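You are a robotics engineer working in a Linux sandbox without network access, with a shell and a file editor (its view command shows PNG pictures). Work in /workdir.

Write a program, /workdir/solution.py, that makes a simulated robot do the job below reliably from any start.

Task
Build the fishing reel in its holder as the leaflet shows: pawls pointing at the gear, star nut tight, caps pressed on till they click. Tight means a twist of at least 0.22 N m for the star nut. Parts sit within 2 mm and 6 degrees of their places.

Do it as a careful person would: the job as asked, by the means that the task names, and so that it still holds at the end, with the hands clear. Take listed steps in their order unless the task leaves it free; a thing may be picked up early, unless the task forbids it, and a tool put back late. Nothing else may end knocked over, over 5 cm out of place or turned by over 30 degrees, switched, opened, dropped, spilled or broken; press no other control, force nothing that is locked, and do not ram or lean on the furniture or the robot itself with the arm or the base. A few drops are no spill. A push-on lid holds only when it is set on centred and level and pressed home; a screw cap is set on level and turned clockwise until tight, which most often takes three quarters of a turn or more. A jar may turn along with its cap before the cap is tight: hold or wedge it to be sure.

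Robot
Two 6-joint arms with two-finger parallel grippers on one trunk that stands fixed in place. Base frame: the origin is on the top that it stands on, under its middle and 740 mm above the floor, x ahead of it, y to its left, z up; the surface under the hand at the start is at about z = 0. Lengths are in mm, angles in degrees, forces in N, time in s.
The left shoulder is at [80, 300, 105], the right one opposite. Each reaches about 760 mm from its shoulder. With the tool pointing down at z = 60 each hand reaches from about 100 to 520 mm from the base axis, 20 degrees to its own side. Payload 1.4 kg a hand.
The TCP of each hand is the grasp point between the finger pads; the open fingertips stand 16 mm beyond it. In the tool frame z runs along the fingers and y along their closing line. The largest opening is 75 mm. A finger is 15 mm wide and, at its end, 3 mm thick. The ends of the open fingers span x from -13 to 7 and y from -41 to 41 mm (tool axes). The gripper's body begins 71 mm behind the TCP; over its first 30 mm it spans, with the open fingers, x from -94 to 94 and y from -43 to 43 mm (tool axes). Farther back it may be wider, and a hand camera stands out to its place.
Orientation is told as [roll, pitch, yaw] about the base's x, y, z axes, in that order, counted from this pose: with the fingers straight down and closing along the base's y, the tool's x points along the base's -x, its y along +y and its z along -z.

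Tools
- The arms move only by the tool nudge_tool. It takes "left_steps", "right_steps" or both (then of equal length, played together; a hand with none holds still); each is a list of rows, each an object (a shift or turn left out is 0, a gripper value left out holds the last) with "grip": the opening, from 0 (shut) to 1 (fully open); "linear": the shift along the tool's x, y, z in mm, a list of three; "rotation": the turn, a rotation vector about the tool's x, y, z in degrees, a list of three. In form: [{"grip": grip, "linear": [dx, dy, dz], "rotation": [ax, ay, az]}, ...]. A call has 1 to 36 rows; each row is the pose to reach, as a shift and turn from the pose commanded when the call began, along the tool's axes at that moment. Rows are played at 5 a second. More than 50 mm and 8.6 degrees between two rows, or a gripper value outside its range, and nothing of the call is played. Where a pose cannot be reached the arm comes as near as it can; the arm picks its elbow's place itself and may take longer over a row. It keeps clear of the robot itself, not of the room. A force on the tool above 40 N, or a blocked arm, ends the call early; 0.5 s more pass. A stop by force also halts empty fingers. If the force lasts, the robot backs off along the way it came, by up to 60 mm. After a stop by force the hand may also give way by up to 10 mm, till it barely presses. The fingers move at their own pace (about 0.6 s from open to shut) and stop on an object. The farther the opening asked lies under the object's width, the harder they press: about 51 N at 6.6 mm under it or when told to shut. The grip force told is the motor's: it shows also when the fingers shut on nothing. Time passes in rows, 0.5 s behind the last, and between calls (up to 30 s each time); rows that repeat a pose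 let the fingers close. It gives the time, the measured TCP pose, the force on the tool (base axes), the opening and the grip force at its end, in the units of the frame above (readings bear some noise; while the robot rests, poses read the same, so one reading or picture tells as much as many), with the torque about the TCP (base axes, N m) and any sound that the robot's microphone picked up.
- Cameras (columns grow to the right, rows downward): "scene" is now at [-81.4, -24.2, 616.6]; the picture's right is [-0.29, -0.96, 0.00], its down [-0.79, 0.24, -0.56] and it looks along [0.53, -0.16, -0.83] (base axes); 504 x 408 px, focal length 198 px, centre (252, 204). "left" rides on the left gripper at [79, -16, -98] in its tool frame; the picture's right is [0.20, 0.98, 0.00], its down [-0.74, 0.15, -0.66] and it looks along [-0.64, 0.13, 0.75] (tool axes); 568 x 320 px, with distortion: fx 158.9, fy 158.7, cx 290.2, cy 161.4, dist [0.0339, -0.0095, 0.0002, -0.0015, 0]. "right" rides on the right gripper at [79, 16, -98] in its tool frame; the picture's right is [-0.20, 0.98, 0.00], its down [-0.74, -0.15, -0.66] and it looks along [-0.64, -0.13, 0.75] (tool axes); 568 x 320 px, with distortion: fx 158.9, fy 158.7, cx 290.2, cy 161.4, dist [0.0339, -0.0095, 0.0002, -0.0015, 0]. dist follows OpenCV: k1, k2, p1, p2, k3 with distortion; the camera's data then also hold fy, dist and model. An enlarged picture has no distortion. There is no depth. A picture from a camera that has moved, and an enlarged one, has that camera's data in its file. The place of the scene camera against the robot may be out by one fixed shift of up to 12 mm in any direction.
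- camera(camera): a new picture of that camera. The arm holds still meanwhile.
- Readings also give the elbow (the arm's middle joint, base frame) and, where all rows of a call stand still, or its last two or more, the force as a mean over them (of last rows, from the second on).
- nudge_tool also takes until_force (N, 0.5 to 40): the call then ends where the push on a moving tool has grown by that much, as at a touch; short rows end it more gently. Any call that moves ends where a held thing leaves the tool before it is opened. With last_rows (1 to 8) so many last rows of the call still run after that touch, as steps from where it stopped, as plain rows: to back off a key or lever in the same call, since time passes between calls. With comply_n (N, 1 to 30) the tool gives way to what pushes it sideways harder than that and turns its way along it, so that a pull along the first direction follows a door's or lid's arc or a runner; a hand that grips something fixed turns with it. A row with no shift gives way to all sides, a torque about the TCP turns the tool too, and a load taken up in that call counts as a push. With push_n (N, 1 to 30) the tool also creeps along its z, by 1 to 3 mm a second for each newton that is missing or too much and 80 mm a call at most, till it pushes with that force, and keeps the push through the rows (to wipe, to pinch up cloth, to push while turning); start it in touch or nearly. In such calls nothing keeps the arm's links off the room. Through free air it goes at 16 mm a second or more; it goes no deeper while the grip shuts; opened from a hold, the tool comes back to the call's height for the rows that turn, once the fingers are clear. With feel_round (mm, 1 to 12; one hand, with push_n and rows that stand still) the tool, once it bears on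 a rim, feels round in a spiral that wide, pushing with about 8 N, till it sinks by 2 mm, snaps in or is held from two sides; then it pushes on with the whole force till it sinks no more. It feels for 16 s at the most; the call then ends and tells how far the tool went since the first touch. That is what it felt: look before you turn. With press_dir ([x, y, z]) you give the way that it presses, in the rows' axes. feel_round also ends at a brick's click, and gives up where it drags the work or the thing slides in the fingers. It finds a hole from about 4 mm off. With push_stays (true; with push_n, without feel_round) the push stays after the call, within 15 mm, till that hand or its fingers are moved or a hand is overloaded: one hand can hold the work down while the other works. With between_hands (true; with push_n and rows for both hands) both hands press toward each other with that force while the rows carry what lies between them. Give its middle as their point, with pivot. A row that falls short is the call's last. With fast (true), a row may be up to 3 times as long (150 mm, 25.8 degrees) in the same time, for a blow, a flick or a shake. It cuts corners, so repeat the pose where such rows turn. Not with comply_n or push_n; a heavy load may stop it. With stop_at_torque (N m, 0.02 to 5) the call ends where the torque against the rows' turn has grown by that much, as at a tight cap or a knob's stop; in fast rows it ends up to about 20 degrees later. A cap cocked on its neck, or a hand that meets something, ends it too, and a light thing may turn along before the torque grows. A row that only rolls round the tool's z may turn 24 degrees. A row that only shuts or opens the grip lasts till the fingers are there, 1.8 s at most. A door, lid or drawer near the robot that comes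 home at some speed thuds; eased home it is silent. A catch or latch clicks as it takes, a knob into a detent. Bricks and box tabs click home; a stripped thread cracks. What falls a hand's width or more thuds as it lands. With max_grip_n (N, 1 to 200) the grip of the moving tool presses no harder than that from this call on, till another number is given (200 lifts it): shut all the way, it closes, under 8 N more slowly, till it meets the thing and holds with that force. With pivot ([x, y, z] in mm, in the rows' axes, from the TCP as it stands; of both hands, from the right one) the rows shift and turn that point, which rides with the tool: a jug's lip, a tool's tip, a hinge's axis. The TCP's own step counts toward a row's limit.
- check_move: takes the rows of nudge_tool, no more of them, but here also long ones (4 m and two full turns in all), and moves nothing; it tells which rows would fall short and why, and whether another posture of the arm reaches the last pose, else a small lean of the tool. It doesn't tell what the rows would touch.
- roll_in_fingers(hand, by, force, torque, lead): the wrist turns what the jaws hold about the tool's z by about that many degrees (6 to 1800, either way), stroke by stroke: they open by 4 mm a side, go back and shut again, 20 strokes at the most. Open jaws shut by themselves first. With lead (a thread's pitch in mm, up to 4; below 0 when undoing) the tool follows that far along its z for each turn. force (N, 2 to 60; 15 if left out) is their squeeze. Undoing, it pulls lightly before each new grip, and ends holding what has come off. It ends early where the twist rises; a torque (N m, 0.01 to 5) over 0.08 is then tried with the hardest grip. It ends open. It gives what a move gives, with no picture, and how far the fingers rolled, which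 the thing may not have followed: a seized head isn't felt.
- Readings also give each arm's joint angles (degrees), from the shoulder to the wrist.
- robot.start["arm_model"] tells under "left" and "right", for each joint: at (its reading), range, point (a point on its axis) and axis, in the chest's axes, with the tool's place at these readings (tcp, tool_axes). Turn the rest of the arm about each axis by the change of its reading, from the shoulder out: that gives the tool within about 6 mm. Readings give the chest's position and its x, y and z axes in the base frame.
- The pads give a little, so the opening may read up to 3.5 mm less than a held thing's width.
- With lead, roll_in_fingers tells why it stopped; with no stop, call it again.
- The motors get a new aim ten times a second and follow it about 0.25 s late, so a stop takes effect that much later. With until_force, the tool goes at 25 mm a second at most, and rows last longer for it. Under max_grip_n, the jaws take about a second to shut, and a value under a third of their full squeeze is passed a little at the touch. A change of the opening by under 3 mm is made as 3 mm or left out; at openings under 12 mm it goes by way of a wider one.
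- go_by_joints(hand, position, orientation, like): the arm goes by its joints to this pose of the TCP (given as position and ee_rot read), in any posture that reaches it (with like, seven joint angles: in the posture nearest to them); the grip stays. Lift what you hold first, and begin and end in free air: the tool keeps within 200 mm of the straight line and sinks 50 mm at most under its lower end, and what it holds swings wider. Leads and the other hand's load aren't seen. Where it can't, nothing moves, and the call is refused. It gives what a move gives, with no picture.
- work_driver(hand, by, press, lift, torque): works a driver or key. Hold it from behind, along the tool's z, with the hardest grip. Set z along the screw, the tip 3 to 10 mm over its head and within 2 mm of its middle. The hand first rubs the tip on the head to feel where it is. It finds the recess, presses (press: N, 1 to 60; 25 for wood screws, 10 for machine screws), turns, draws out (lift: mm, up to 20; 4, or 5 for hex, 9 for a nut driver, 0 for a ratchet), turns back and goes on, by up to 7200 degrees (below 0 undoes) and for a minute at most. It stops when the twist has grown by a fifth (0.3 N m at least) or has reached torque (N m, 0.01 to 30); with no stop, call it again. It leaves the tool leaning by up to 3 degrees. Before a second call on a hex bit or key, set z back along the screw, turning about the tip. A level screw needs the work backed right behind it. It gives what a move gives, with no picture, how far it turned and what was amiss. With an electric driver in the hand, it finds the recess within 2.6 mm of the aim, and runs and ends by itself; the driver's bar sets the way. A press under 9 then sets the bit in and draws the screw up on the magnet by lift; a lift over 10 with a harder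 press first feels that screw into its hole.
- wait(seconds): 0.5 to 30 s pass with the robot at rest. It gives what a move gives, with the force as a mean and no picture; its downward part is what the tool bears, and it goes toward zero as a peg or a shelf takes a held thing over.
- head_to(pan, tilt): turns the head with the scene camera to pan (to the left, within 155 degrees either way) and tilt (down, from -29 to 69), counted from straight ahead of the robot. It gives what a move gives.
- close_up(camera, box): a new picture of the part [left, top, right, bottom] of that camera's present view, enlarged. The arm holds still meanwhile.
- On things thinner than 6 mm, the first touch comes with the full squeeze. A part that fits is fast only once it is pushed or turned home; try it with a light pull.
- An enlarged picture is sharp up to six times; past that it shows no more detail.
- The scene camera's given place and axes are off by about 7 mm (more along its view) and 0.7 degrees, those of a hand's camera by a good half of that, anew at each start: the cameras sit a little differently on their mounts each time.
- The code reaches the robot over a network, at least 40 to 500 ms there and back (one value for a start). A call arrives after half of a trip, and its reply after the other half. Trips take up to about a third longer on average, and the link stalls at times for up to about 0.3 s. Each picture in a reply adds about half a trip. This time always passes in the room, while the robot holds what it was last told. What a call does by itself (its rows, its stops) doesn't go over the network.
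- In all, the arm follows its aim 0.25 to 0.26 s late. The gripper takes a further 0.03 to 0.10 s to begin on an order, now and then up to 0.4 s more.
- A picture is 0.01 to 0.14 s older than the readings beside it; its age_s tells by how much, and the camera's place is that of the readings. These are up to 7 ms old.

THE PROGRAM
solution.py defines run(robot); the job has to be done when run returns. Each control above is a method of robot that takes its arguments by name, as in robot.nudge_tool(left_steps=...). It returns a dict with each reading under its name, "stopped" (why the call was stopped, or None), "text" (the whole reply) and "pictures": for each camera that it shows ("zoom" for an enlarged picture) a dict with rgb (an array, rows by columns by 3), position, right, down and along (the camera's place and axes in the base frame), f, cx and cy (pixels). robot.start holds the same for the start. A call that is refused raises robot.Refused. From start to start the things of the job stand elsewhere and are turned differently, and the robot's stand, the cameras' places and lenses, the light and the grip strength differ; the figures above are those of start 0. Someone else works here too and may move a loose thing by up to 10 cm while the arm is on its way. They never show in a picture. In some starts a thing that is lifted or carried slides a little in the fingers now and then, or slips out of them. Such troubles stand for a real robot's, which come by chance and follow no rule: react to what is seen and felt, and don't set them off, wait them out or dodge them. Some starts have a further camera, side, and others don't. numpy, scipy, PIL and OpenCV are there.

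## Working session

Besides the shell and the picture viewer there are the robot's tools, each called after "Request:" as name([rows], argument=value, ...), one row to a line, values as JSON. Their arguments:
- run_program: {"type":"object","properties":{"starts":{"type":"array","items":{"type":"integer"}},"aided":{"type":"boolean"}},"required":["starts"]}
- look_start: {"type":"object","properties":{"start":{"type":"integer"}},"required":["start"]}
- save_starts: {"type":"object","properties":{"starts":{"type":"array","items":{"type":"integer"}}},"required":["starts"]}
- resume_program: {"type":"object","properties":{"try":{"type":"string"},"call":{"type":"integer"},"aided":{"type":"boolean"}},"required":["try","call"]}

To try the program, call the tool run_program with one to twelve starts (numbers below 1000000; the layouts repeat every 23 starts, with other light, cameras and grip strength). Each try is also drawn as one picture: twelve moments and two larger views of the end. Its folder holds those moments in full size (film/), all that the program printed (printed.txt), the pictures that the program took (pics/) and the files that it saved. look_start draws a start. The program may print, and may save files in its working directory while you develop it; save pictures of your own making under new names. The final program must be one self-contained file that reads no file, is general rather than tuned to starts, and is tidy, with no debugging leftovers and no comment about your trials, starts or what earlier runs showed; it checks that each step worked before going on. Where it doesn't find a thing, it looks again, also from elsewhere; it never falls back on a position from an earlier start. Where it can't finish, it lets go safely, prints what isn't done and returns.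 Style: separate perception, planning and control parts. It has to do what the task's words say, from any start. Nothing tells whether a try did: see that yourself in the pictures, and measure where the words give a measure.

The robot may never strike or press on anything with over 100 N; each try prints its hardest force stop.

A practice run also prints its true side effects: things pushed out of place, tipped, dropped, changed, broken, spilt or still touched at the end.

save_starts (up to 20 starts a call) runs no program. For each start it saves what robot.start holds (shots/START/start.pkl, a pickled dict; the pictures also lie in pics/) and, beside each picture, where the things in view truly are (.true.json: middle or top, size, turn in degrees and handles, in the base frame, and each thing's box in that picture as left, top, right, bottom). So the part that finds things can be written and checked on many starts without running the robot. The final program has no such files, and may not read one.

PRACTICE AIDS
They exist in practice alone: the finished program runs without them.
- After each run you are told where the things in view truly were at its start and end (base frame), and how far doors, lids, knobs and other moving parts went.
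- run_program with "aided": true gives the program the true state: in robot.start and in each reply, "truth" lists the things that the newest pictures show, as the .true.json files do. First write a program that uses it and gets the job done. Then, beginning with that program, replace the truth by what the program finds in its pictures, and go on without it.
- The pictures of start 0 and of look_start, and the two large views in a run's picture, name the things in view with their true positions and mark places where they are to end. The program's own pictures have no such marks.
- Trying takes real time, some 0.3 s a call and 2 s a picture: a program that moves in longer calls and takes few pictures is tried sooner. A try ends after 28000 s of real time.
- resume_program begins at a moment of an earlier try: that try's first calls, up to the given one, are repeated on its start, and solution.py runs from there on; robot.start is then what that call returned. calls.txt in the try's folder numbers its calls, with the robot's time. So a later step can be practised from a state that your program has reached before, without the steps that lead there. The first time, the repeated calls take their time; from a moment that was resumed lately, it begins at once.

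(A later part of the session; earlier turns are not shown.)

```bash
cd /workdir && cat src/20_solids.py src/25_parts.py
```

```text
# ======================================================================================================
# Solids: what the things look like
# ======================================================================================================

FAR = 1e9
QUARTER_TURN = rot_z(90).T


def shares(n):
    return (np.arange(n) + 0.5)[:, None] / n


def round_directions(n, over=360.0, start=0.0):
    angles = np.radians(start + over * shares(n))
    return np.hstack([np.cos(angles), np.sin(angles), 0 * angles])


def span_in_slab(start, step, low, high):
    """Along rays, the stretch over which one coordinate lies between two values."""
    step = np.where(np.abs(step) < 1e-9, 1e-9, step)
    a, b = (low - start) / step, (high - start) / step
    return np.minimum(a, b), np.maximum(a, b)


def span_in_circle(start, step, radius):
    """Along rays, the stretch that lies within an upright cylinder about the origin."""
    a = np.maximum((step ** 2).sum(1), 1e-12)
    b = (start * step).sum(1)
    root = b * b - a * ((start ** 2).sum(1) - radius ** 2)
    half = np.sqrt(np.maximum(root, 0))
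    return np.where(root > 0, (-b - half) / a, FAR), np.where(root > 0, (-b + half) / a, FAR)


class Lathe:
    """A turned solid. Its wall and its bore are lists of (radius, z) from below.

    The rings (radius, z, weight) are the circles on it that show as edges; the top's rim may be rounded.
    """

    def __init__(self, wall, bore=(), rings=(), at=(0, 0), rounded=0.0, weight=1.0):
        self.wall, self.bore = ([(*a, *b) for a, b in zip(line, line[1:]) if b[1] > a[1]] for line in (wall, bore))
        self.rings, self.rounded, self.weight = rings, rounded, weight
        self.at = np.array([at[0], at[1], 0.0])
        if rounded:
            r0, z0, r1, z1 = self.wall.pop()
            self.wall += [(r0, z0, r1, z1 - rounded), (r1, z1 - rounded, r1 - 0.6 * rounded, z1)]

    def edges(self, eye, spacing):
        eye, found = eye - self.at, []
        for radius, z, weight in self.rings:
            out = round_directions(max(round(2 * math.pi * radius / spacing), 10))
            found.append((radius * out + z * UP, out @ QUARTER_TURN, weight))
        far, toward = max(math.hypot(eye[0], eye[1]), 1e-6), bearing_of(eye)
        for r0, z0, r1, z1 in self.wall[:-1] if self.rounded else self.wall:
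            cosine = (r0 + (r1 - r0) / (z1 - z0) * (eye[2] - z0)) / far
            n = round((z1 - z0) / spacing)
            if abs(cosine) < 1 and n:
                for sign in (-1, 1):
                    out = heading(toward + sign * math.degrees(math.acos(np.clip(cosine, -1, 1))))
                    low, high = r0 * out + z0 * UP, r1 * out + z1 * UP
                    found.append((low + shares(n) * (high - low), np.tile(unit(high - low), (n, 1)), 1.0))
        if self.rounded:
            radius, z = self.wall[-1][:2]
            out = round_directions(max(round(math.pi * radius / spacing), 6), 180, toward + 90)
            core = (radius - self.rounded) * out + z * UP
            across, up = ((eye - core) * out).sum(1), eye[2] - z
            slope = np.arctan2(up, across) - np.arccos(self.rounded / np.hypot(up, across))
            normals = np.cos(slope)[:, None] * out + np.sin(slope)[:, None] * UP
            points = core + self.rounded * normals
            found.append((points, unit(np.cross(normals, eye - points)), 1.0))
        return [(points + self.at, tangents, weight * self.weight) for points, tangents, weight in found]

    def hides(self, points, rays):
        points, inside = points - self.at, 0.0
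        for sections, sign in ((self.wall, 1), (self.bore, -1)):
            for r0, z0, r1, z1 in sections:
                a, b = span_in_slab(points[:, 2], rays[:, 2], z0, z1)
                c, d = span_in_circle(points[:, :2], rays[:, :2], min(r0, r1) - 0.03 if sign > 0 else max(r0, r1) + 0.03)
                inside += sign * np.maximum(np.minimum(b, d) - np.maximum(np.maximum(a, c), 0), 0)
        return inside > 0.1 + np.zeros(len(points))

    def pieces(self):
        """Convex pieces, each as its corner points."""
        out = round_directions(24)
        return [np.concatenate([r0 * out + z0 * UP, r1 * out + z1 * UP]) + self.at for r0, z0, r1, z1 in self.wall]

    def distances(self, points):
        radii, z = np.hypot(*(points - self.at)[:, :2].T), points[:, 2]
        return np.min([np.maximum(radii - max(r0, r1), np.maximum(z0 - z, z - z1)) for r0, z0, r1, z1 in self.wall]
                      or [FAR + z], 0)

    def cloud(self, spacing):
        """Points on the surface."""
        if not self.wall:
            return []
        path = np.reshape(self.wall, (-1, 2)).tolist() + np.reshape(self.bore, (-1, 2)).tolist()[::-1]
        path = np.array(path + [(0.01, path[-1][1])] * bool(path[-1][1]))
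        profile = np.concatenate([np.linspace(a, b, 1 + math.ceil(norm(b - a) / spacing))[1:] for a, b in zip(path, path[1:])])
        return [r * round_directions(max(6, math.ceil(7 * r / spacing))) + z * UP + self.at for r, z in profile]


class Block:
    """A convex solid between two polygons with the same number of corners."""

    def __init__(self, bottom, top, weight=1.0, show="top sides bottom"):
        self.bottom, self.top = np.array(bottom, float), np.array(top, float)
        self.weight = weight
        ahead = np.roll(np.arange(len(self.top)), -1)
        lines = {"top": zip(self.top, self.top[ahead]), "sides": zip(self.bottom, self.top),
                 "bottom": zip(self.bottom, self.bottom[ahead])}
        self.lines = [line for name in show.split() for line in lines[name]]
        normals = np.cross(self.bottom[ahead] - self.bottom + self.top[ahead] - self.top, self.top - self.bottom)
        anchors = np.concatenate([self.bottom, [self.bottom[0], self.top[0]]])
        caps = [np.cross(face, face[ahead]).sum(0) for face in (self.bottom, self.top)]
        normals = unit(np.concatenate([normals, caps]))
        middle = (self.bottom.mean(0) + self.top.mean(0)) / 2
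        self.normals = normals * np.sign(((anchors - middle) * normals).sum(1))[:, None]
        self.limits = (anchors * self.normals).sum(1) - 0.03

    @staticmethod
    def prism(polygon, z0, z1, **options):
        return Block([(x, y, z0) for x, y in polygon], [(x, y, z1) for x, y in polygon], **options)

    @staticmethod
    def box(x0, x1, y0, y1, z0, z1, **options):
        return Block.prism([(x0, y0), (x1, y0), (x1, y1), (x0, y1)], z0, z1, **options)

    def edges(self, eye, spacing):
        return line_samples(self.lines, spacing, self.weight)

    def hides(self, points, rays):
        slope = rays @ self.normals.T
        slope = np.where(np.abs(slope) < 1e-9, 1e-9, slope)
        reach = (self.limits - points @ self.normals.T) / slope
        enter = np.maximum(np.where(slope < 0, reach, -FAR).max(1), 0)
        return np.where(slope > 0, reach, FAR).min(1) - enter > 0.1

    def pieces(self):
        return [np.concatenate([self.bottom, self.top])]

    def distances(self, points):
        return (points @ self.normals.T - self.limits).max(1)

    def cloud(self, spacing):
        middle, found = np.tile(self.top.mean(0), (len(self.top), 1)), []
        for start, end in ((self.bottom, self.top), (self.top, middle)):
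            for ring in np.linspace(start, end, 1 + math.ceil(np.abs(end - start).max() / spacing))[1:]:
                found += [np.linspace(a, b, 1 + math.ceil(norm(b - a) / spacing))[1:] for a, b in zip(ring, np.roll(ring, 1, 0))]
        return found


class Bar(Block):
    """A box with rounded edges. What shows of it is its outline and the border of its flat top."""

    def __init__(self, x0, x1, y0, y1, z0, z1, rounded, weight=1.0):
        self.core, solid = (Block.box(x0 + d, x1 - d, y0 + d, y1 - d, z0 + d, z1 - d) for d in (rounded, 0.43 * rounded))
        super().__init__(solid.bottom, solid.top, weight)
        self.rounded = rounded

    def edges(self, eye, spacing):
        outline, corners = [], self.core.pieces()[0]
        for (a, b), sign in itertools.product(self.core.lines, (-1, 1)):
            out = sign * unit(np.cross(b - a, eye - a))
            if ((corners - a) @ out).max() < 1e-6:
                out = unit(out + self.rounded / norm(eye - a) * unit(eye - a))
                outline.append((a + self.rounded * out, b + self.rounded * out))
        border = [(a + self.rounded * UP, b + self.rounded * UP) for a, b in self.core.lines[:4]]
        return (line_samples(outline, spacing, self.weight)
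                + line_samples(border, spacing, 0.4 * self.weight))


class Capsule:
    """A rod with round ends. It shows no edges; it only stands in the way."""

    weight = 0.0

    def __init__(self, a, b, radius):
        self.a, self.b, self.radius = np.array(a, float), np.array(b, float), radius

    def hides(self, points, rays):
        offsets = self.a + shares(8) * (self.b - self.a) - points[:, None]
        along = np.maximum((offsets * rays[:, None]).sum(2), 0)
        return ((offsets ** 2).sum(2) - along ** 2).min(1) < self.radius ** 2

    def distances(self, points):
        share = np.clip((points - self.a) @ (self.b - self.a) / max(norm(self.b - self.a) ** 2, 1e-9), 0, 1)
        return np.linalg.norm(points - self.a - share[:, None] * (self.b - self.a), axis=1) - self.radius

    def pieces(self):
        ball = self.radius * unit([v for v in itertools.product((-1, 0, 1), repeat=3) if any(v)])
        return [np.concatenate([self.a + ball, self.b + ball])]

    def cloud(self, spacing):
        ball = self.radius * unit([v for v in itertools.product((-1, 0, 1), repeat=3) if any(v)])
        return [middle + ball for middle in np.linspace(self.a, self.b, 2 + int(norm(self.b - self.a) / 25))]


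class Lines:
    """Edges that belong to no solid of their own."""

    def __init__(self, path, closed=False, weight=1.0):
        path = np.array(path, float)
        self.lines = list(zip(path, np.roll(path, -1, 0)))[:None if closed else -1]
        self.weight = weight

    def edges(self, eye, spacing):
        return line_samples(self.lines, spacing, self.weight)

    def hides(self, points, rays):
        return np.zeros(len(points), bool)

    def pieces(self):
        return []

    def distances(self, points):
        return np.full(len(points), FAR)

    def cloud(self, spacing):
        return []


def line_samples(lines, spacing, weight):
    found = []
    for a, b in lines:
        n = max(round(norm(b - a) / spacing), 1)
        found.append((a + shares(n) * (b - a), np.tile(unit(b - a), (n, 1)), weight * min(norm(b - a) / spacing, 1)))
    return found


class Placed:
    """A shape with a pose, as a solid of another shape."""

    weight = 1.0

    def __init__(self, shape, pose):
        self.shape, self.pose, self.back = shape, pose, pose.inverse()

    def edges(self, eye, spacing):
        points, tangents, weights = self.shape.edges(self.back(eye), spacing)
        return [(self.pose(points), tangents @ self.pose.R.T, weights)]

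    def hides(self, points, rays):
        points, rays = self.back(points), rays @ self.pose.R
        return np.any([solid.hides(points, rays) for solid in self.shape.solids], 0)

    def pieces(self):
        return [self.pose(piece) for piece in self.shape.pieces]

    def distances(self, points):
        return self.shape.distances(self.back(points))

    def cloud(self, spacing):
        return [self.pose(self.shape.cloud)]


class Shape:
    """Solids in one frame. The origin is under the thing, on its main axis, and z points up.

    The marks of a nearly round shape are those of its solids that tell how it is turned.
    """

    def __init__(self, solids, marks=None):
        self.solids, self.marks = list(solids), marks
        self.pieces = [piece for solid in self.solids for piece in solid.pieces()]
        corners = np.concatenate(self.pieces) if self.pieces else self.edges(UP, 5)[0]
        self.corners = corners
        self.radius = float(np.hypot(corners[:, 0], corners[:, 1]).max())
        self.height = float(corners[:, 2].max())

    def cloud(self):
        spacing = np.clip(self.radius / 20, 2.0, 12.0)
        return np.concatenate([points for solid in self.solids for points in solid.cloud(spacing)])

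    def distances(self, points):
        """How far points are from the shape, at the least."""
        return np.min([solid.distances(points) for solid in self.solids], 0)

    def edges(self, eye, spacing):
        """Points on the edges, the edges' directions there, and how much each point counts."""
        found = [edge for solid in self.solids if solid.weight for edge in solid.edges(eye, spacing)]
        return (np.concatenate([e[0] for e in found]), np.concatenate([e[1] for e in found]),
                np.concatenate([np.full(len(e[0]), e[2]) for e in found]))

    def hides(self, points, eye):
        rays = unit(eye - points)
        hidden = np.zeros(len(points), bool)
        for solid in self.solids:
            hidden |= solid.hides(points, rays)
        return hidden


# ======================================================================================================
# The things of the job, and the hand
# ======================================================================================================

SPINDLE_TOP = 98.0
PAWL_PIN, PAWL_PIN_TOP = 35.0, 16.7
GUARD_PINS, GUARD_PIN_TOP = -68.2, 19.7
HANDLE_PIN, HANDLE_PIN_TOP = 41.2, 57.0
HOLDER_TOP = 18.0
REST_TOP = 15.0
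FINGERTIP = 16.0
LEAFLET_TOP = 57.0


def pin(radius, chamfer, z0, z1, at):
    return Lathe([(radius, z0), (radius, z1 - chamfer), (radius - chamfer, z1)],
                 rings=[(radius - chamfer, z1, 1.5), (radius, z1 - chamfer, 0.4)], at=at, weight=1.8)


def bush(radius, height, bevel, bore, mouth, foot=1.0, printed=()):
    """A plain ring with a bevelled rim and a countersunk bore; foot tells how well its lower edge shows."""
    wall = [(radius, 0), (radius, height - bevel), (radius - bevel, height)]
    hole = [(bore, 0), (bore, height - mouth + bore), (mouth, height)]
    rings = [(radius, 0, foot)] + [(r, z, 1.0) for r, z in wall[1:] + hole[1:]] + [(r, height, 1.5) for r in printed]
    return Shape([Lathe(wall, hole, rings)])


def guide_block(axes, inner, outer, sides, top_inner):
    def level(start, z):
        return [axes @ [r, w, z] for r, w in ((start, sides[0]), (outer, sides[0]), (outer, sides[1]), (start, sides[1]))]
    return [Block(level(inner, HOLDER_TOP), level(inner, 24), show="sides bottom"),
            Block(level(inner, 24), level(top_inner, 30), show="top sides")]


def holder_shape():
    solids = [Block.box(-80, 80, -85, 95, 0, HOLDER_TOP)]
    solids += [Block.box(80 * s, 100 * s, -7, 17, 0, 4, weight=0.3) for s in (-1, 1)]
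    for direction in (35, 145, 215, 325):
        solids += guide_block(rot_z(direction), 61.3, 72, (-8, 8), 65)
    for sign in (-1, 1):
        solids += guide_block(np.diag([sign, 1, 1]), 8.7, 20, (65.5, 76.2), 12)
    return Shape(solids)


def plate_shape():
    dish = Lathe([(60, 0), (60, 15.2)], [(56.65, 5.5), (56.65, 15.2)],
                 [(60, 0, 1), (60, 15.2, 1), (56.65, 15.2, 0.6), (56.65, 5.5, 0.3)])
    spindle = Lathe([(6, 5.5), (6, 72.7), (5, 72.7), (5, 97), (4, SPINDLE_TOP)], weight=1.5,
                    rings=[(9.05, 6.8, 1), (5, 72.7, 0.7), (5, 97, 0.5), (4, SPINDLE_TOP, 1.5)])
    pins = [pin(3.0, 1.0, 5.5, PAWL_PIN_TOP, (s * PAWL_PIN, 0)) for s in (-1, 1)]
    pins += [pin(3.45, 1.35, 4.6, GUARD_PIN_TOP, (s * 18, GUARD_PINS)) for s in (-1, 1)]
    lug, stem = Block.box(-25.7, 25.7, -76.9, -54, 0, 4.6), Block.box(-7, 7, 58, 81, 0, 12.2)
    return Shape([dish, spindle, lug, stem, Bar(-34, 34, 81, 84.6, 0, 15, 1.6, 0.7)] + pins)


def spool_shape():
    body = Lathe([(54, 0), (54, 3), (46, 3), (46, 20.5), (54, 20.5), (54, 23.65), (17.9, 23.65), (17.9, 36)],
                 [(6.4, 0), (6.4, 27.7), (12.5, 27.7), (12.5, 34.8), (13.7, 36)],
                 [(54, 0, 1), (54, 23.65, 1), (17.9, 23.65, 0.5), (17.6, 36, 1.5), (13.7, 36, 1.5),
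                  (12.5, 27.7, 0.7), (6.4, 27.7, 1)])
    pins = [pin(3.95, 1.3, 23.65, HANDLE_PIN_TOP, (s * HANDLE_PIN, 0)) for s in (-1, 1)]
    dots = [Lathe([], at=38.24 * heading(a), rings=[(4.85, 23.65, 0.7)]) for a in (45, 90, 135, 225, 270, 315)]
    return Shape([body] + pins + dots, Shape(pins + dots))


def guard_shape():
    legs = [Lathe([(7, 0), (7, 15.6), (4.45, 20.5), (4.45, 32.4)], rings=[(7, 0, 0.5), (7, 15.6, 1)], at=(s * 18, 0))
            for s in (-1, 1)]
    return Shape([Bar(-22.8, 22.8, -5.9, 5.9, 32.3, 41, 1.65, 1.5)] + legs)


def pawl_shape():
    def teardrop(radius, z):
        start = math.degrees(math.acos(radius / 15.2))
        return [(15.2, 0, z)] + [radius * heading(a) + z * UP for a in np.linspace(start, 360 - start, 15)]
    return Shape([Block(teardrop(7.3, 0), teardrop(7.3, 9), show="top"), Lines(teardrop(7.5, 0), True, 0.4),
                  Lathe([], rings=[(3.83, 9, 1), (3.27, 8.4, 0.6)])])


def gear_shape():
    teeth = np.array([(16.85 if k % 2 else 19.25) * heading(11.25 * k) for k in range(32)])
    return Shape([Lines(teeth + 8.3 * UP, True), Lines(teeth, True, 0.6),
                  Lathe([(16.85, 0), (16.85, 8.3)], [(6.2, 0), (6.2, 8.3)], weight=0),
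                  Lathe([(10, 8.3), (10, 9)], [(6.2, 8.3), (6.5, 9)], [(6.5, 9, 1.5), (6.15, 8.5, 1), (10, 9, 0.2)])])


def nut_shape():
    arm = np.array([(9, -4.4, 0), (20.3, -2.35, 0), (22, 0, 0), (20.3, 2.35, 0), (9, 4.4, 0)])
    hub = Lathe([(10.7, 0), (10.7, 11)], [(5.5, 0), (5.5, 11)], [(5.5, 11, 2), (10.7, 11, 0.4), (10.7, 0, 0.5)])
    return Shape([hub] + [Block.prism((arm @ rot_z(60 * k).T)[:, :2], 1.5, 10.5, show="top bottom") for k in range(6)])


def washer_shape(z=0.0):
    rings = [(17, z + 3, 1), (17, z, 0.5), (6.6, z + 3, 1.5), (6.6, z, 0.7)]
    return Shape([Lathe([(17, z), (17, z + 3)], [(6.6, z), (6.6, z + 3)], rings)])


def cap_shape(radius):
    return Shape([Lathe([(radius, 0), (radius, 13)], rings=[(radius, 0, 1)], rounded=radius / 2)])


def rest_shape():
    return Shape([Block.box(-30, 30, -25, 25, 0, 5), Block.box(-6.8, 6.8, -25, 25, 5, REST_TOP)])


def finger_solids(gap):
    """Both fingers in the tool's frame: wedges with a flat side toward the camera."""
    levels = [(FINGERTIP, -6.2, 6.4, 2.5), (-12.2, -26.2, 7.2, 7.05), (-25, -38, 7.35, 12.3), (-37, -58, 7.5, 17.2),
              (-50, -94, 7.7, 22.5), (-58, -94, 7.8, 25.5)]
    solids = []
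    for sign in (-1, 1):
        rings = [[(x, sign * (gap / 2 + y), z) for x, y in ((far, 0), (near, 0), (near, thick), (far, thick))]
                 for z, far, near, thick in levels]
        solids += [Block(a, b, weight=0) for a, b in zip(rings, rings[1:])]
        solids += [Lines([ring[2] for ring in rings[4::-1]] + [rings[0][1]] + [ring[0] for ring in rings[:3]])]
    return solids


@functools.lru_cache(maxsize=64)
def hand_shape(gap):
    rack, body = (max(least, gap / 2 + 26) for least in (36.0, 43.0))
    return Shape(finger_solids(gap) + [Block.box(-95, 9, -rack, rack, -71, -61, weight=0),
                                       Block.box(-95, 9, -body, body, -104, -71, weight=0)])


def lens_of(sign):
    return 84, -17 * sign, -103


@functools.lru_cache(maxsize=2)
def camera_shape(sign):
    lens = lens_of(sign)
    return Shape([Capsule((-10, 0, -114), lens, 8), Capsule(lens, lens, 21), Capsule((-44, 0, -110), (-44, 0, -140), 30)])


@functools.lru_cache(maxsize=32)
def hand_points(sign, gap):
    return np.concatenate([hand_shape(gap).cloud[::19], hand_shape(gap).corners[-16:], camera_shape(sign).cloud[::2]])


def feet_shape():
    """The mast's foot and the plates that the arms stand on."""
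    solids = [Lathe([(50, 0), (50, 40), (44, 40), (44, 58), (31, 58), (31, 105)], rings=[(50, 0, 1)])]
    for side in (-300, 300):
        solids += [Block.box(25, 95, side - 100, side + 100, 0, 0.5, show="top")]
        solids += [Lathe([], at=(x, side + y), rings=[(3, 0, 1.5)]) for x in (40, 80) for y in (-90, -50, 50, 90)]
    return Shape(solids)


def leaflet_shape():
    board = [[(-210, y - 2, z), (210, y - 2, z), (210, y, z), (-210, y, z)] for y, z in ((-94.5, 0), (LEAFLET_TOP, 265))]
    stand = [[(-210, y0, z), (210, y0, z), (210, y1, z), (-210, y1, z)] for y0, y1, z in ((-94, 96, 0), (2, 4, 170))]
    rim = [board[0][0], board[0][1], board[1][1], board[1][0]]
    return Shape([Block(*board, weight=0), Block(*stand, weight=0), Lines(np.array(rim) - [0, 0.2, 0], True)])


FEET = feet_shape()
MAST = Shape([Capsule((0, 0, 105), (-160, 0, 560), 20)] + [Capsule((60, y, 30), (60, y, 105), 42) for y in (-300, 300)])
HEAD = Shape([Capsule((-125, -50, 600), (-125, 50, 600), 55)])


class Kind:
    """A kind of thing. It looks the same after a turn by its period (0: it is round)."""

    def __init__(self, name, shape, paint, period=0.0, count=1, weight=0.0):
        self.name, self.shape, self.paint = name, shape, paint
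        self.period, self.count, self.weight = period, count, weight

    def yaws(self, step):
        return np.arange(0, self.period, self.period / math.ceil(self.period / step)) if self.period else [0.0]


LEAFLET = Kind("leaflet", leaflet_shape(), "paper", 360)
HOLDER = Kind("holder", holder_shape(), "wood", 360)
PLATE = Kind("back plate", plate_shape(), "black", 360, weight=3.0)
PAWL = Kind("pawl", pawl_shape(), "steel", 360, 2)
GEAR = Kind("gear", gear_shape(), "brass", 22.5)
BEARING = Kind("bearing", bush(12, 8, 0.6, 6.5, 7.5, 0.4, (8.1, 10.33)), "sealed", count=2)
SPOOL = Kind("spool", spool_shape(), "red", 180, weight=1.5)
REST = Kind("washer rest", rest_shape(), "wood", 180)
WASHER = Kind("cork washer", washer_shape(), "wood")
REST_WITH_WASHER = Kind("cork washer on its rest", Shape(REST.shape.solids + washer_shape(REST_TOP).solids), "wood", 180)
PRESSURE_PLATE = Kind("pressure plate", bush(17.15, 8, 0.5, 6.4, 7.4, 0.4), "steel")
SLEEVE = Kind("sleeve", bush(10, 12, 0.45, 6.4, 7.4), "black")
NUT = Kind("star nut", nut_shape(), "brass", 60)
SPINDLE_CAP = Kind("spindle cap", cap_shape(9.5), "red")
HANDLE = Kind("handle", bush(9, 25, 0.4, 4.35, 5.65), "ivory", count=2)
HANDLE_CAP = Kind("handle cap", cap_shape(8), "blue", count=2)
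GUARD = Kind("line guard", guard_shape(), "steel", 180)
LARGE_KINDS = {HOLDER: 85, PLATE: 60, SPOOL: 54}
SMALL_KINDS = (PAWL, GEAR, BEARING, REST_WITH_WASHER, PRESSURE_PLATE, SLEEVE, NUT, SPINDLE_CAP, HANDLE, HANDLE_CAP, GUARD)
```

```bash
cd /workdir && cat src/40_finding.py src/30_vision.py
```

```text
# ======================================================================================================
# Perception: finding the things on the table
# ======================================================================================================

TABLE, BLUE, RED, WARM, DARK, PLAIN, UNSEEN = range(7)
TABLE_GREEN = np.array([102.0, 128.0, 96.0], np.float32)
PAINTS = {name: np.array([0, *weights, 0], np.float32) for name, weights in {
    "blue": (1, 0, 0, 0.3, 0.3), "red": (0, 1, 0.2, 0.3, 0.3), "brass": (0, 0.3, 1, 0.7, 0.7),
    "steel": (0.2, 0, 0.7, 0.9, 1), "sealed": (1, 0, 0.7, 0.9, 1), "black": (0.2, 0, 0.2, 1, 0.8),
    "ivory": (0, 0, 1, 0.3, 0.9), "wood": (0, 0.4, 1, 0.3, 0.3), "paper": (0.2, 0.5, 0.5, 0, 1)}.items()}
ON_TABLE = Doubt(spread((30, 30, 2), (0.3, 0.3, 20)))


def sort_colours(view):
    """Tells for each pixel whether it shows the green table, and if not, roughly which colour it has."""
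    smooth = cv2.GaussianBlur(view.rgb.astype(np.float32), (0, 0), 1.0) + 6
    coarse = smooth[::4, ::4]
    ground = view.on_plane(np.dstack(np.meshgrid(*(np.arange(0, n, 4) for n in view.size))), 0)
    green = (coarse[..., 1] > np.maximum(1.06 * coarse[..., 0], 1.03 * coarse[..., 2])) & (coarse[..., 1] > 35)
    green &= view.filled[::4, ::4] & (np.hypot(ground[..., 0] - 250, ground[..., 1]) < 700)
    if green.sum() > 50:
        smooth *= TABLE_GREEN / np.median(coarse[green], 0)
    red, green, blue = cv2.split(smooth)
    usual = np.log(TABLE_GREEN[[0, 2]] / TABLE_GREEN[1])
    hue = np.log(np.dstack([red, blue]) / green[..., None]) / (usual @ usual)
    along, across = hue @ usual, hue @ np.array([usual[1], -usual[0]])
    washed_out = green > 1.5 * cv2.blur(green, (41, 41))
    table = (along > np.where(washed_out, 0.9, 0.38)) & (along < 2.5) & (np.abs(across) < 0.3 + 0.15 * along)
    tests = [~view.filled, table, (blue > 1.25 * red) & (blue > 1.05 * green),
             (red > 1.25 * green) & (red - green > 2.5 * (green - blue)) & (red > 45),
             smooth.max(2) < 58, (red > 1.3 * blue) & (red > 0.9 * green)]
    return np.select(tests, [UNSEEN, TABLE, BLUE, RED, DARK, WARM], PLAIN).astype(np.uint8)


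def painted_share(view, kind, pose):
    """How well the colours fit that a view shows where a thing would be."""
    part = view.around(pose(kind.shape.corners), 50, 2.0)
    colours = sort_colours(part)[silhouette(part, kind.shape, pose) > 0]
    colours = colours[(colours != TABLE) & (colours != UNSEEN)]
    return float(PAINTS[kind.paint][colours].mean()) if len(colours) else 0.0


def silhouette(view, shape, pose, margin=0.0, gap=0.0, mask=None):
    """The pixels that a shape covers, with a margin in pixels and a gap in mm around it."""
    mask = np.zeros(view.filled.shape, np.uint8) if mask is None else mask
    for piece in shape.pieces:
        points = pose(piece)
        points = points[(points - view.pose.p) @ view.pose.axis > 10]
        if len(points) > 2:
            hull = cv2.convexHull(np.round(np.clip(view.project(points), -20000, 20000)).astype(np.int32))
            cv2.fillConvexPoly(mask, hull, 1)
            border = margin + gap * view.f / max(norm(points.mean(0) - view.pose.p), 80.0)
            if border:
                cv2.polylines(mask, [hull], True, 1, 2 * math.ceil(border))
    return mask


def set_on_feet(view):
    """Corrects the place of a scene camera by the robot's own feet in its picture."""
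    coarse, fine = (view.around(FEET.corners, 70, finest) for finest in (0.6, 1.5))
    doubt = Doubt(spread(12, 0.8), about=view.pose.p)
    tries = slide_search(coarse, FEET, [Pose()], 70, slack=1.5)
    fits = [refine([coarse], FEET, pose, Pose(), doubt, widths=(4, 2, 1.2)) for pose in tries]
    if fits:
        fit = refine([fine], FEET, max(fits, key=lambda fit: fit.score).pose, Pose(), doubt, widths=(2, 1.2))
        if fit.score > 0.4 and fit.count > 40:
            return view.seen_from(fit.pose.inverse() @ view.pose)
    return view


def best_turn(view, shape, pose, others):
    """The turn about its own axis that lays a shape's marks on the most edges."""
    def suits(turn):
        turned = pose @ Pose(R=rot_z(turn))
        _, pixels, normals, weights = view.outline(shape.marks, turned, 4.0, [(shape, turned), *others])
        if len(pixels) < 6:
            return 0.0
        return weights @ match_edges(*view.edge_peaks(pixels, normals, 4), 0 * weights, 1.8)[1] / (weights.sum() + 10)
    return max(np.arange(-90, 90, 2.5), key=lambda turn: suits(turn) + 0.03 * (turn == 0))


def locate(view, shape, poses, reach, doubt, others=(), expected=None, finest=3.0, any_turn=False, in_plane=True):
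    """The best fit of a shape near some poses: first on a coarse copy of the view, then on finer ones."""
    corners = np.concatenate([pose(shape.corners) for pose in poses[::1 + len(poses) // 6]])
    scale = min(1.6, 50 / shape.radius) * (2 if reach < 8 or not in_plane and shape.radius > 30 else 1)
    coarse, fine = (view.around(corners, reach + 4, k) for k in (scale, min(finest, 45 * finest / shape.radius)))
    keep = 12 if not in_plane else 3 if len(poses) > 1 or expected is not None else 1
    tries = slide_search(coarse, shape, poses, reach, others, keep, 1.0 if shape.radius < 30 else 2.0, in_plane)
    fits = [refine([coarse], shape, pose, expected or pose, doubt, others, (2.5, 1.5, 1.0), 3.0) for pose in tries]
    if not fits:
        return Fit(poses[0], 0.0, 0.0)
    best = max(fits, key=lambda fit: fit.score * math.sqrt(fit.count)).pose
    turn = Pose(R=rot_z(best_turn(coarse, shape, best, others) if any_turn and shape.marks else 0))
    best, expected = best @ turn, (expected or best) @ turn
    if fine.f > 3 * coarse.f:
        best = refine([fine.shrunk(math.sqrt(coarse.f / fine.f))], shape, best, expected, doubt, others, (2.5, 1.5), 3.0).pose
    return refine([fine], shape, best, expected, doubt, others, (2.0, 1.4, 1.0), 3.0)


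def place_upright(view, kind, point, reach, others=(), yaws=None):
    yaws = kind.yaws(min(20.0, 800 / kind.shape.radius)) if yaws is None else yaws
    return locate(view, kind.shape, [Pose(point, rot_z(yaw)) for yaw in yaws], reach, ON_TABLE, others, any_turn=True)


def right_way_round(view, kind, pose, others):
    """A thing's pose, or another one if the thing suits the view clearly better when it is turned."""
    kept, turned = (place_upright(view, kind, pose.p, 25, others, yaws) for yaws in ([pose.yaw], None))
    better = turned.score > kept.score + 0.04 and abs(wrap(turned.pose.yaw - pose.yaw)) > 8
    return Pose(flat(turned.pose.p), rot_z(turned.pose.yaw)) if better else pose


class Sighting:
    """Something seen in one view: for each kind that it might be, a pose and how well that suits (0 to 1)."""

    def __init__(self, guesses):
        self.guesses = guesses
        self.kind = max(guesses, key=lambda kind: guesses[kind][0])
        self.merit, self.pose = guesses[self.kind]


class Finder:
    """Explains a view thing by thing, the large ones first."""

    def __init__(self, view):
        self.view, self.colours = view, sort_colours(view)
        self.explained = np.zeros(view.filled.shape, np.uint8)
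        self.known = []
        for shape, pose in view.blockers:
            self.colours[silhouette(view, shape, pose, 0.012 * view.f) > 0] = UNSEEN

    def explain(self, shape, pose, gap=2.0):
        silhouette(self.view, shape, pose, 1.5, gap, self.explained)
        self.known.append((shape, pose))

    def from_above(self, grid):
        """The colours that points show."""
        pixels = self.view.project(grid)
        return np.where(self.view.contains(pixels) & ((grid - self.view.pose.p) @ self.view.pose.axis > 1),
                        self.view.sample(self.colours, pixels), UNSEEN)

    def paint_share(self, kind, pose):
        colours = self.colours[(silhouette(self.view, kind.shape, pose) > 0) & (self.explained == 0)]
        colours = colours[(colours != TABLE) & (colours != UNSEEN)]
        return float(PAINTS[kind.paint][colours].mean()) if len(colours) else 0.0

    def judge(self, kind, fit):
        """How well a fit suits, by its edges, its colours and how much of it is seen."""
        top = fit.pose.raised(min(kind.shape.height, 16.0))(0.6 * kind.shape.radius * round_directions(12))
        seen = np.mean(self.from_above(top) != UNSEEN)
        return Sighting({kind: (fit.score * self.paint_share(kind, fit.pose) * min(1.0, 0.3 + seen), fit.pose)})

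    def leaflet(self):
        """Looks for a leaning white board with table in front of it."""
        def rows(across):
            return np.array([(x, -97 + share * (97 + LEAFLET_TOP), 265 * share) for x in across for share in shares(4)[:, 0]])
        face, beside = rows(np.linspace(-195, 195, 7)), rows((-230, 230))
        front = np.array([(x, -112, 0) for x in np.linspace(-195, 195, 7)])
        places = np.array(list(itertools.product(range(100, 1000, 20), range(-700, 700, 20), [0])), float)
        best = (0.0, places[0], 0)
        for yaw in range(-170, 0, 5):
            near = places[np.mean(self.from_above(places[:, None] + front @ rot_z(-yaw)) == TABLE, 1) > 0.25]
            near = near[PAINTS["paper"][self.from_above(near[:, None] + face[::4] @ rot_z(-yaw))].mean(1) > 0.2]
            on, off = (PAINTS["paper"][self.from_above(near[:, None] + points @ rot_z(-yaw))].mean(1)
                       for points in (face, beside))
            merit = on - 0.3 * off + 0.3 * np.mean(self.from_above(near[:, None] + front @ rot_z(-yaw)) == TABLE, 1)
            if len(near) and merit.max() > best[0]:
                best = (float(merit.max()), near[merit.argmax()], yaw)
        fit = place_upright(self.view, LEAFLET, best[1], 35, yaws=best[2] + np.arange(-6, 7, 2))
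        return Sighting({LEAFLET: (fit.score * min(best[0], 1.0), fit.pose)})

    def large(self, kind, middle, reach):
        """Looks for a large thing by its colour and then by its outline."""
        radius = LARGE_KINDS[kind]
        steps = np.arange(-reach - 2 * radius, reach + 2 * radius, 4.0)
        grid = np.dstack(np.meshgrid(middle[0] + steps, middle[1] + steps, [min(kind.shape.height, 16.0)]))
        colours = self.from_above(grid)
        paint = np.where(self.view.sample(self.explained, self.view.project(grid)), 0, PAINTS[kind.paint][colours])
        inner, outer = (cv2.GaussianBlur(paint, (0, 0), k * radius / 4) for k in (0.45, 1.1))
        merit = (inner - 0.6 * outer) * (cv2.GaussianBlur((colours == TABLE).astype(np.float32), (0, 0), radius / 4) > 0.15)
        tops = np.argwhere((merit == ndimage.maximum_filter(merit, int(radius / 4))) & (merit > 0.18))
        tops = sorted(tops, key=lambda top: -merit[top[0], top[1]])[:4]
        fits = [place_upright(self.view, kind, flat(grid[row, column]), 0.6 * radius, self.known) for row, column in tops]
        return max((self.judge(kind, fit) for fit in fits), key=lambda found: found.merit, default=None)

    def blobs(self):
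        """Unexplained patches of a small part's size that have table around them: middle and pixels of each."""
        foreign = (self.colours != TABLE) & (self.colours != UNSEEN) & (self.explained == 0)
        foreign = cv2.morphologyEx(foreign.astype(np.uint8), cv2.MORPH_CLOSE, np.ones((3, 3), np.uint8))
        _, labels, boxes, middles = cv2.connectedComponentsWithStats(foreign)
        found = []
        for label in 1 + np.flatnonzero(boxes[1:, 4] > 12):
            left, top, width, height, area = boxes[label]
            point = self.view.on_plane(middles[label], 8)
            scale = self.view.scale(point)
            if not 30 < area / scale ** 2 < 4500 or max(width, height) > 130 * scale or norm(point) > 1100:
                continue
            circle = middles[label] + (0.6 * max(width, height) + 3 * scale) * round_directions(24)[:, :2]
            around = self.view.sample(self.colours, circle)
            if np.mean(around == TABLE) > 0.3 and np.mean(around == UNSEEN) < 0.2:
                pixels = np.argwhere(labels[top:top + height, left:left + width] == label)[:, ::-1] + [left, top]
                found.append((middles[label], pixels))
        return sorted(found, key=lambda blob: -len(blob[1]))

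    def identify(self, pixels, kinds):
        """Tries each kind on a patch."""
        guesses = {}
        for kind in kinds:
            paint = float(PAINTS[kind.paint][self.view.sample(self.colours, pixels)].mean())
            point = self.view.on_plane(pixels.mean(0), 0.75 * kind.shape.height)
            scale = self.view.scale(point)
            span = np.ptp(pixels, axis=0).max() / scale
            if paint < 0.35 or span < 0.7 * kind.shape.radius:
                continue
            others = [(shape, pose) for shape, pose in self.known if norm(pose.p - point) < shape.radius + 2 * shape.height]
            fit = place_upright(self.view, kind, flat(point), 6 + 0.3 * span, others)
            part = self.view.around(fit.pose(kind.shape.corners), 2)
            inside = pixels + part.centre - self.view.centre
            covered = part.contains(inside) & (part.sample(silhouette(part, kind.shape, fit.pose, 1.5), inside) > 0)
            if covered.any() and fit.count > 8:
                paint = float(PAINTS[kind.paint][self.view.sample(self.colours, pixels[covered])].mean())
                guesses[kind] = (fit.score * paint * covered.mean() ** 0.5, fit.pose)
        return Sighting(guesses) if guesses else None

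    def small(self, kinds, wanted=lambda point: True):
        """All small things at places that are wanted."""
        found, tried = [], set()
        for _ in range(2):
            for middle, pixels in self.blobs():
                pixels = pixels[self.view.sample(self.explained, pixels) == 0]
                mark = (len(pixels), *np.round(middle))
                if mark not in tried and len(pixels) > 12 and wanted(self.view.on_plane(middle, 8)):
                    tried.add(mark)
                    sighting = self.identify(pixels, kinds)
                    if sighting and sighting.merit > 0.3:
                        found.append(sighting)
                        self.explain(sighting.kind.shape, sighting.pose)
        return found

# ======================================================================================================
# Perception: pictures, and fitting shapes to the edges in them
# ======================================================================================================

EDGE_BINS = 8


def hidden_share(shape, pose, eye, others):
    """The share of a thing's edges that other things hide from an eye."""
    points = pose(shape.edges(pose.inverse()(eye), 6.0)[0])
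    hidden = np.zeros(len(points), bool)
    for other, place in others:
        hidden |= other.hides(place.inverse()(points), place.inverse()(eye))
    return float(hidden.mean())


class View:
    """A picture without distortion, with its camera. The camera's pose may be told in any frame.

    The blockers are shapes with poses that stand in the way, such as the fingers.
    """

    def __init__(self, rgb, f, centre, pose, blockers=(), filled=None):
        self.rgb, self.f, self.centre, self.pose = rgb, f, np.array(centre, float), pose
        self.size = np.array(rgb.shape[1::-1])
        self.blockers = list(blockers)
        self.filled = np.ones(rgb.shape[:2], bool) if filled is None else filled
        self._tones = self._grain = self._edge_maps = None

    @staticmethod
    def stitched(pictures, pose, blockers=()):
        """One view from enlarged pictures that were taken from one place, with their exposures made alike."""
        f = float(np.median([picture["f"] for picture in pictures]))
        tiles = [(p["rgb"], f / p["f"], (0.5 - np.array([p["cx"], p["cy"]])) * f / p["f"]) for p in pictures]
        starts = np.array([start for _, _, start in tiles])
        ends = np.array([start + (np.array(rgb.shape[1::-1]) - 1) * stretch for rgb, stretch, start in tiles])
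        centre = -starts.min(0)
        width, height = np.floor(ends.max(0) + centre + 1e-6).astype(int) + 1
        whole, filled = np.zeros((height, width, 3), np.float32), np.zeros((height, width), bool)
        for (rgb, stretch, start), end in zip(tiles, ends):
            low, high = np.ceil(start + centre - 1e-6).astype(int), np.floor(end + centre + 1e-6).astype(int) + 1
            move = np.hstack([stretch * np.eye(2), (start + centre - low)[:, None]])
            tile = cv2.warpAffine(rgb, move, tuple(map(int, high - low)), flags=cv2.INTER_CUBIC,
                                  borderMode=cv2.BORDER_REPLICATE).astype(np.float32)
            area = np.s_[low[1]:high[1], low[0]:high[0]]
            shared = filled[area] & (tile.max(2) < 240) & (tile.max(2) > 25)
            if shared.sum() > 100:
                tile *= np.clip(np.median(whole[area][shared].sum(1) / tile[shared].sum(1)), 0.7, 1.4)
            whole[area] = np.where(filled[area][..., None], whole[area], tile)
            filled[area] = True
        return View(np.clip(whole + 0.5, 0, 255).astype(np.uint8), f, centre, pose, blockers, filled)

    def around(self, points, margin, finest=None):
        """The part of the view that shows some points with a margin (mm), at most so many pixels to the mm."""
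        pixels, scale = self.project(points), self.scale(np.mean(points, 0))
        low = np.clip(pixels.min(0) - margin * scale - 8, 0, self.size - 16).astype(int)
        high = np.clip(pixels.max(0) + margin * scale + 8, low + 16, self.size).astype(int)
        area = np.s_[low[1]:high[1], low[0]:high[0]]
        part = View(self.rgb[area], self.f, self.centre - low, self.pose, self.blockers, self.filled[area])
        return part.shrunk(finest / scale) if finest and finest < 0.8 * scale else part

    def shrunk(self, factor):
        rgb, filled = (cv2.resize(a, None, fx=factor, fy=factor, interpolation=cv2.INTER_AREA)
                       for a in (self.rgb, self.filled.astype(np.float32)))
        return View(rgb, self.f * factor, (self.centre + 0.5) * factor - 0.5, self.pose, self.blockers, filled > 0.99)

    def seen_from(self, pose):
        """The same picture, with another idea of where its camera was."""
        view = copy.copy(self)
        view.pose = pose
        return view

    def moved(self, by):
        """The same view, told in another frame."""
        view = copy.copy(self)
        view.pose, view.blockers = by @ self.pose, [(shape, by @ pose) for shape, pose in self.blockers]
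        return view

    def sample(self, image, pixels):
        at = np.clip(np.round(pixels), 0, self.size - 1).astype(int)
        return image[at[..., 1], at[..., 0]]

    def project(self, points):
        local = (np.asarray(points, float) - self.pose.p) @ self.pose.R
        return self.f * local[..., :2] / np.maximum(local[..., 2:], 1.0) + self.centre

    def rays(self, pixels):
        plane = (np.asarray(pixels, float) - self.centre) / self.f
        return unit(np.concatenate([plane, np.ones(plane.shape[:-1] + (1,))], -1)) @ self.pose.R.T

    def on_plane(self, pixels, z):
        rays = self.rays(pixels)
        return self.pose.p + rays * (z - self.pose.p[2]) / np.minimum(rays[..., 2:], -1e-3)

    def scale(self, point):
        """Pixels to the millimetre at a point."""
        return self.f / max(float((point - self.pose.p) @ self.pose.R[:, 2]), 1.0)

    def contains(self, pixels, margin=0):
        return np.all((pixels >= margin) & (pixels <= self.size - 1 - margin), -1) & self.sample(self.filled, pixels)

    @property
    def tones(self):
        """The picture with its dark tones spread, so that edges count alike in light and shade."""
        if self._tones is None:
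            self._tones = cv2.GaussianBlur(np.sqrt(self.rgb.astype(np.float32) + 12) * 16, (0, 0), 0.7)
        return self._tones

    @property
    def grain(self):
        if self._grain is None:
            steps = np.linalg.norm(self.tones[::3, 2::3] - self.tones[::3, :-2:3], axis=2)[self.filled[::3, 2::3]]
            self._grain = float(np.median(steps)) / 2 if steps.size else 1.0
        return self._grain

    @property
    def edge_maps(self):
        """For each edge direction, how clearly an edge of that direction runs through each pixel."""
        if self._edge_maps is None:
            smooth = cv2.GaussianBlur(self.tones, (0, 0), 0.8)
            gx, gy = (cv2.Sobel(smooth, cv2.CV_32F, dx, 1 - dx, scale=0.125) for dx in (1, 0))
            xx, xy, yy = (gx * gx).sum(2), (gx * gy).sum(2), (gy * gy).sum(2)
            strength = (xx + yy) / (xx + yy + (2.5 + self.grain) ** 2)
            across = 0.5 * np.arctan2(2 * xy, xx - yy)
            self._edge_maps = [(strength * np.cos(across - k * math.pi / EDGE_BINS) ** 8).astype(np.float32)
                               for k in range(EDGE_BINS)]
        return self._edge_maps

    def outline(self, shape, pose, spacing=5.0, others=()):
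        """The edges of a shape that this view shows: points, pixels, normals in the picture, weights."""
        scale = self.scale(pose.p + pose.axis * shape.height / 2)
        eye = pose.inverse()(self.pose.p)
        points, tangents, weights = shape.edges(eye, spacing / scale)
        placed = pose(points)
        keep = np.flatnonzero(self.contains(self.project(placed), 3))
        keep = keep[~shape.hides(points[keep], eye)]
        for other, other_pose in list(others) + self.blockers:
            back = other_pose.inverse()
            keep = keep[~other.hides(back(placed[keep]), back(self.pose.p))]
        placed = placed[keep]
        pixels = self.project(placed)
        along = (self.project(placed + 0.05 * tangents[keep] @ pose.R.T) - pixels) / (0.05 * scale)
        seen_length = np.minimum(np.linalg.norm(along, axis=1), 1.0)
        return placed, pixels, unit(along)[:, ::-1] * [1, -1], weights[keep] * seen_length

    def edge_peaks(self, pixels, normals, reach, count=4):
        """Along each normal, where the clearest edges lie and how clear they are (0 to 1)."""
        steps = np.arange(-reach - 2, reach + 2.01, 0.5)
        line = pixels[:, None] + steps[:, None] * normals[:, None]
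        sideways = normals[:, None, ::-1] * [1, -1]
        profiles = [cv2.remap(self.tones, (line + k * sideways).astype(np.float32), None, cv2.INTER_LINEAR,
                              borderMode=cv2.BORDER_REPLICATE) for k in (-2, -1, 0, 1, 2)]
        profile = np.mean(profiles, 0)
        slope = np.linalg.norm(profile[:, 4:] - profile[:, :-4], axis=2) / 2
        crosswise = np.linalg.norm(profiles[4] - profiles[0], axis=2)[:, 3:-3] / 4
        before, here, after = slope[:, :-2], slope[:, 1:-1], slope[:, 2:]
        floor = 1.5 + 0.8 * self.grain
        clear = here ** 2 / (here ** 2 + floor ** 2 + (2 * crosswise) ** 2) * here / (here + 0.5 * floor)
        clear = np.where((here > before) & (here >= after), clear, 0)
        place = steps[3:-3] + 0.25 * (before - after) / np.minimum(before - 2 * here + after, -1e-6)
        best = np.argsort(-clear, 1)[:, :count]
        clear = np.take_along_axis(clear, best, 1)
        return np.where(clear > 0, np.take_along_axis(place, best, 1), 0), clear


def camera_pose(picture):
    u, _, v = np.linalg.svd(np.array([picture["right"], picture["down"], picture["along"]], float).T)
    return Pose(picture["position"], u @ v)


def match_edges(offsets, clear, moved, width):
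    """For each outline point the edge that suits it best: how far off it is, and how well it suits."""
    miss = offsets - moved[:, None]
    suits = clear * np.exp(-0.5 * (miss / width) ** 2)
    best = suits.argmax(1)[:, None]
    return np.take_along_axis(miss, best, 1)[:, 0], np.take_along_axis(suits, best, 1)[:, 0]


def spread(shift, turn, axes=None):
    """The covariance of a pose that may be off by these shifts and turns along the given axes."""
    sizes = np.concatenate([np.broadcast_to(shift, 3), np.broadcast_to(turn, 3)]).astype(float)
    frame = np.kron(np.eye(2), np.eye(3) if axes is None else axes)
    return frame @ np.diag(sizes ** 2) @ frame.T


def sight_errors(view, shape, pose, others):
    """How far a shape's small errors may mislead a fit: most along the line of sight, and the more the less shows of it.

    Returns the point of the shape's axis that this is told about, the general covariance and that along the line.
    """
    points = view.outline(shape, pose, 12.0, others)[0]
    points = points if len(points) > 5 else pose(shape.corners)
    middle = pose((0, 0, pose.inverse()(points)[:, 2].mean()))
    ray = np.concatenate([unit(points.mean(0) - view.pose.p), np.zeros(3)])
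    width = math.sqrt(2 * np.linalg.eigvalsh(np.cov(np.cross(points, ray[:3]).T))[1])
    coarseness = norm(middle - view.pose.p) / max(width, 5.0)
    return middle, spread(0.1, 0.1 + 0.06 * coarseness), np.outer(ray, ray) * (0.2 * coarseness) ** 2


class Doubt:
    """How far a pose may be off what is expected; its turns are about the given point of its own frame."""

    def __init__(self, covariance, about=(0, 0, 0)):
        self.information, self.about = np.linalg.inv(covariance), np.array(about, float)


class Fit:
    def __init__(self, pose, score, count, information=None):
        self.pose, self.score, self.count, self.information = pose, score, count, information


def refine(views, shape, pose, expected, doubt, others=(), widths=(3.0, 1.6, 1.0), spacing=5.0):
    """Moves a pose till the shape's outline lies on the edges in the views."""
    score, total, information = 0.0, 0.0, doubt.information
    for width in widths:
        pivot = pose(doubt.about)
        rows, offsets, clear, weights = [], [], [], []
        for view in views:
            points, pixels, normals, weight = view.outline(shape, pose, spacing, others)
            if len(points) < 4:
                continue
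            shift = np.stack([((view.project(points + 0.01 * e) - pixels) * normals).sum(1) / 0.01
                              for e in np.eye(3)], 1)
            rows.append(np.hstack([shift, np.radians(np.cross(points - pivot, shift))]))
            found = view.edge_peaks(pixels, normals, math.ceil(2.5 * width + 1))
            offsets.append(found[0])
            clear.append(found[1])
            weights.append(weight)
        if not rows:
            return Fit(pose, 0.0, 0.0, doubt.information)
        rows, offsets, clear, weights = map(np.concatenate, (rows, offsets, clear, weights))
        off = np.concatenate([pivot - expected(doubt.about), rotation_vector(pose.R @ expected.R.T)])
        trust = min(1.0, 25.0 / weights.sum()) / (0.5 * width) ** 2
        step = np.zeros(6)
        for _ in range(8):
            miss, suits = match_edges(offsets, clear, rows @ step, width)
            weighted = rows.T * (weights * suits * trust)
            information = weighted @ rows + doubt.information
            step += np.linalg.solve(information, weighted @ miss - doubt.information @ (off + step))
        total = float(weights.sum())
        score = float(weights @ match_edges(offsets, clear, rows @ step, width)[1]) / total
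        pose = pose.turned(rotation(step[3:]), pivot).shifted(step[:3])
    return Fit(pose, score, total, information)


def slide_search(view, shape, poses, reach, others=(), keep=3, slack=2.0, in_plane=True):
    """Slides each pose's outline over the picture, by up to reach mm, and returns the best places."""
    scale = view.scale(poses[0].p)
    stride = max(1, int(slack))
    span = int(reach * scale / stride) + 1
    pad = span * stride
    maps = [cv2.copyMakeBorder(cv2.GaussianBlur(m, (0, 0), slack * 0.6), pad, pad, pad, pad,
                               cv2.BORDER_CONSTANT, value=0.05) for m in view.edge_maps]
    spacing = max(4.0, shape.radius * scale / 10)
    found = []
    for pose in poses:
        _, pixels, normals, weights = view.outline(shape, pose, spacing, others)
        if len(pixels) < 6:
            continue
        bins = np.round(np.arctan2(normals[:, 1], normals[:, 0]) / math.pi * EDGE_BINS).astype(int) % EDGE_BINS
        votes = np.zeros((2 * span + 1, 2 * span + 1), np.float32)
        for (u, v), k, weight in zip(np.round(pixels).astype(int), bins, weights):
            votes += np.float32(weight) * maps[k][v:v + 2 * pad + 1:stride, u:u + 2 * pad + 1:stride]
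        votes /= weights.sum()
        tops = np.argwhere(votes == cv2.dilate(votes, np.ones((5, 5), np.uint8)))
        middle = pose.p + pose.axis * shape.height / 2
        for row, column in sorted(tops, key=lambda t: -votes[t[0], t[1]])[:keep]:
            ray = view.rays(view.project(middle) + (np.array([column, row]) - span) * stride)
            normal = pose.axis if in_plane and ray @ pose.axis < -0.3 else -unit(middle - view.pose.p)
            depth = (middle - view.pose.p) @ normal / min(ray @ normal, -1e-3)
            found.append((float(votes[row, column]), pose.shifted(view.pose.p + depth * ray - middle)))
    found.sort(key=lambda item: -item[0])
    return [pose for _, pose in found[:keep]]
```

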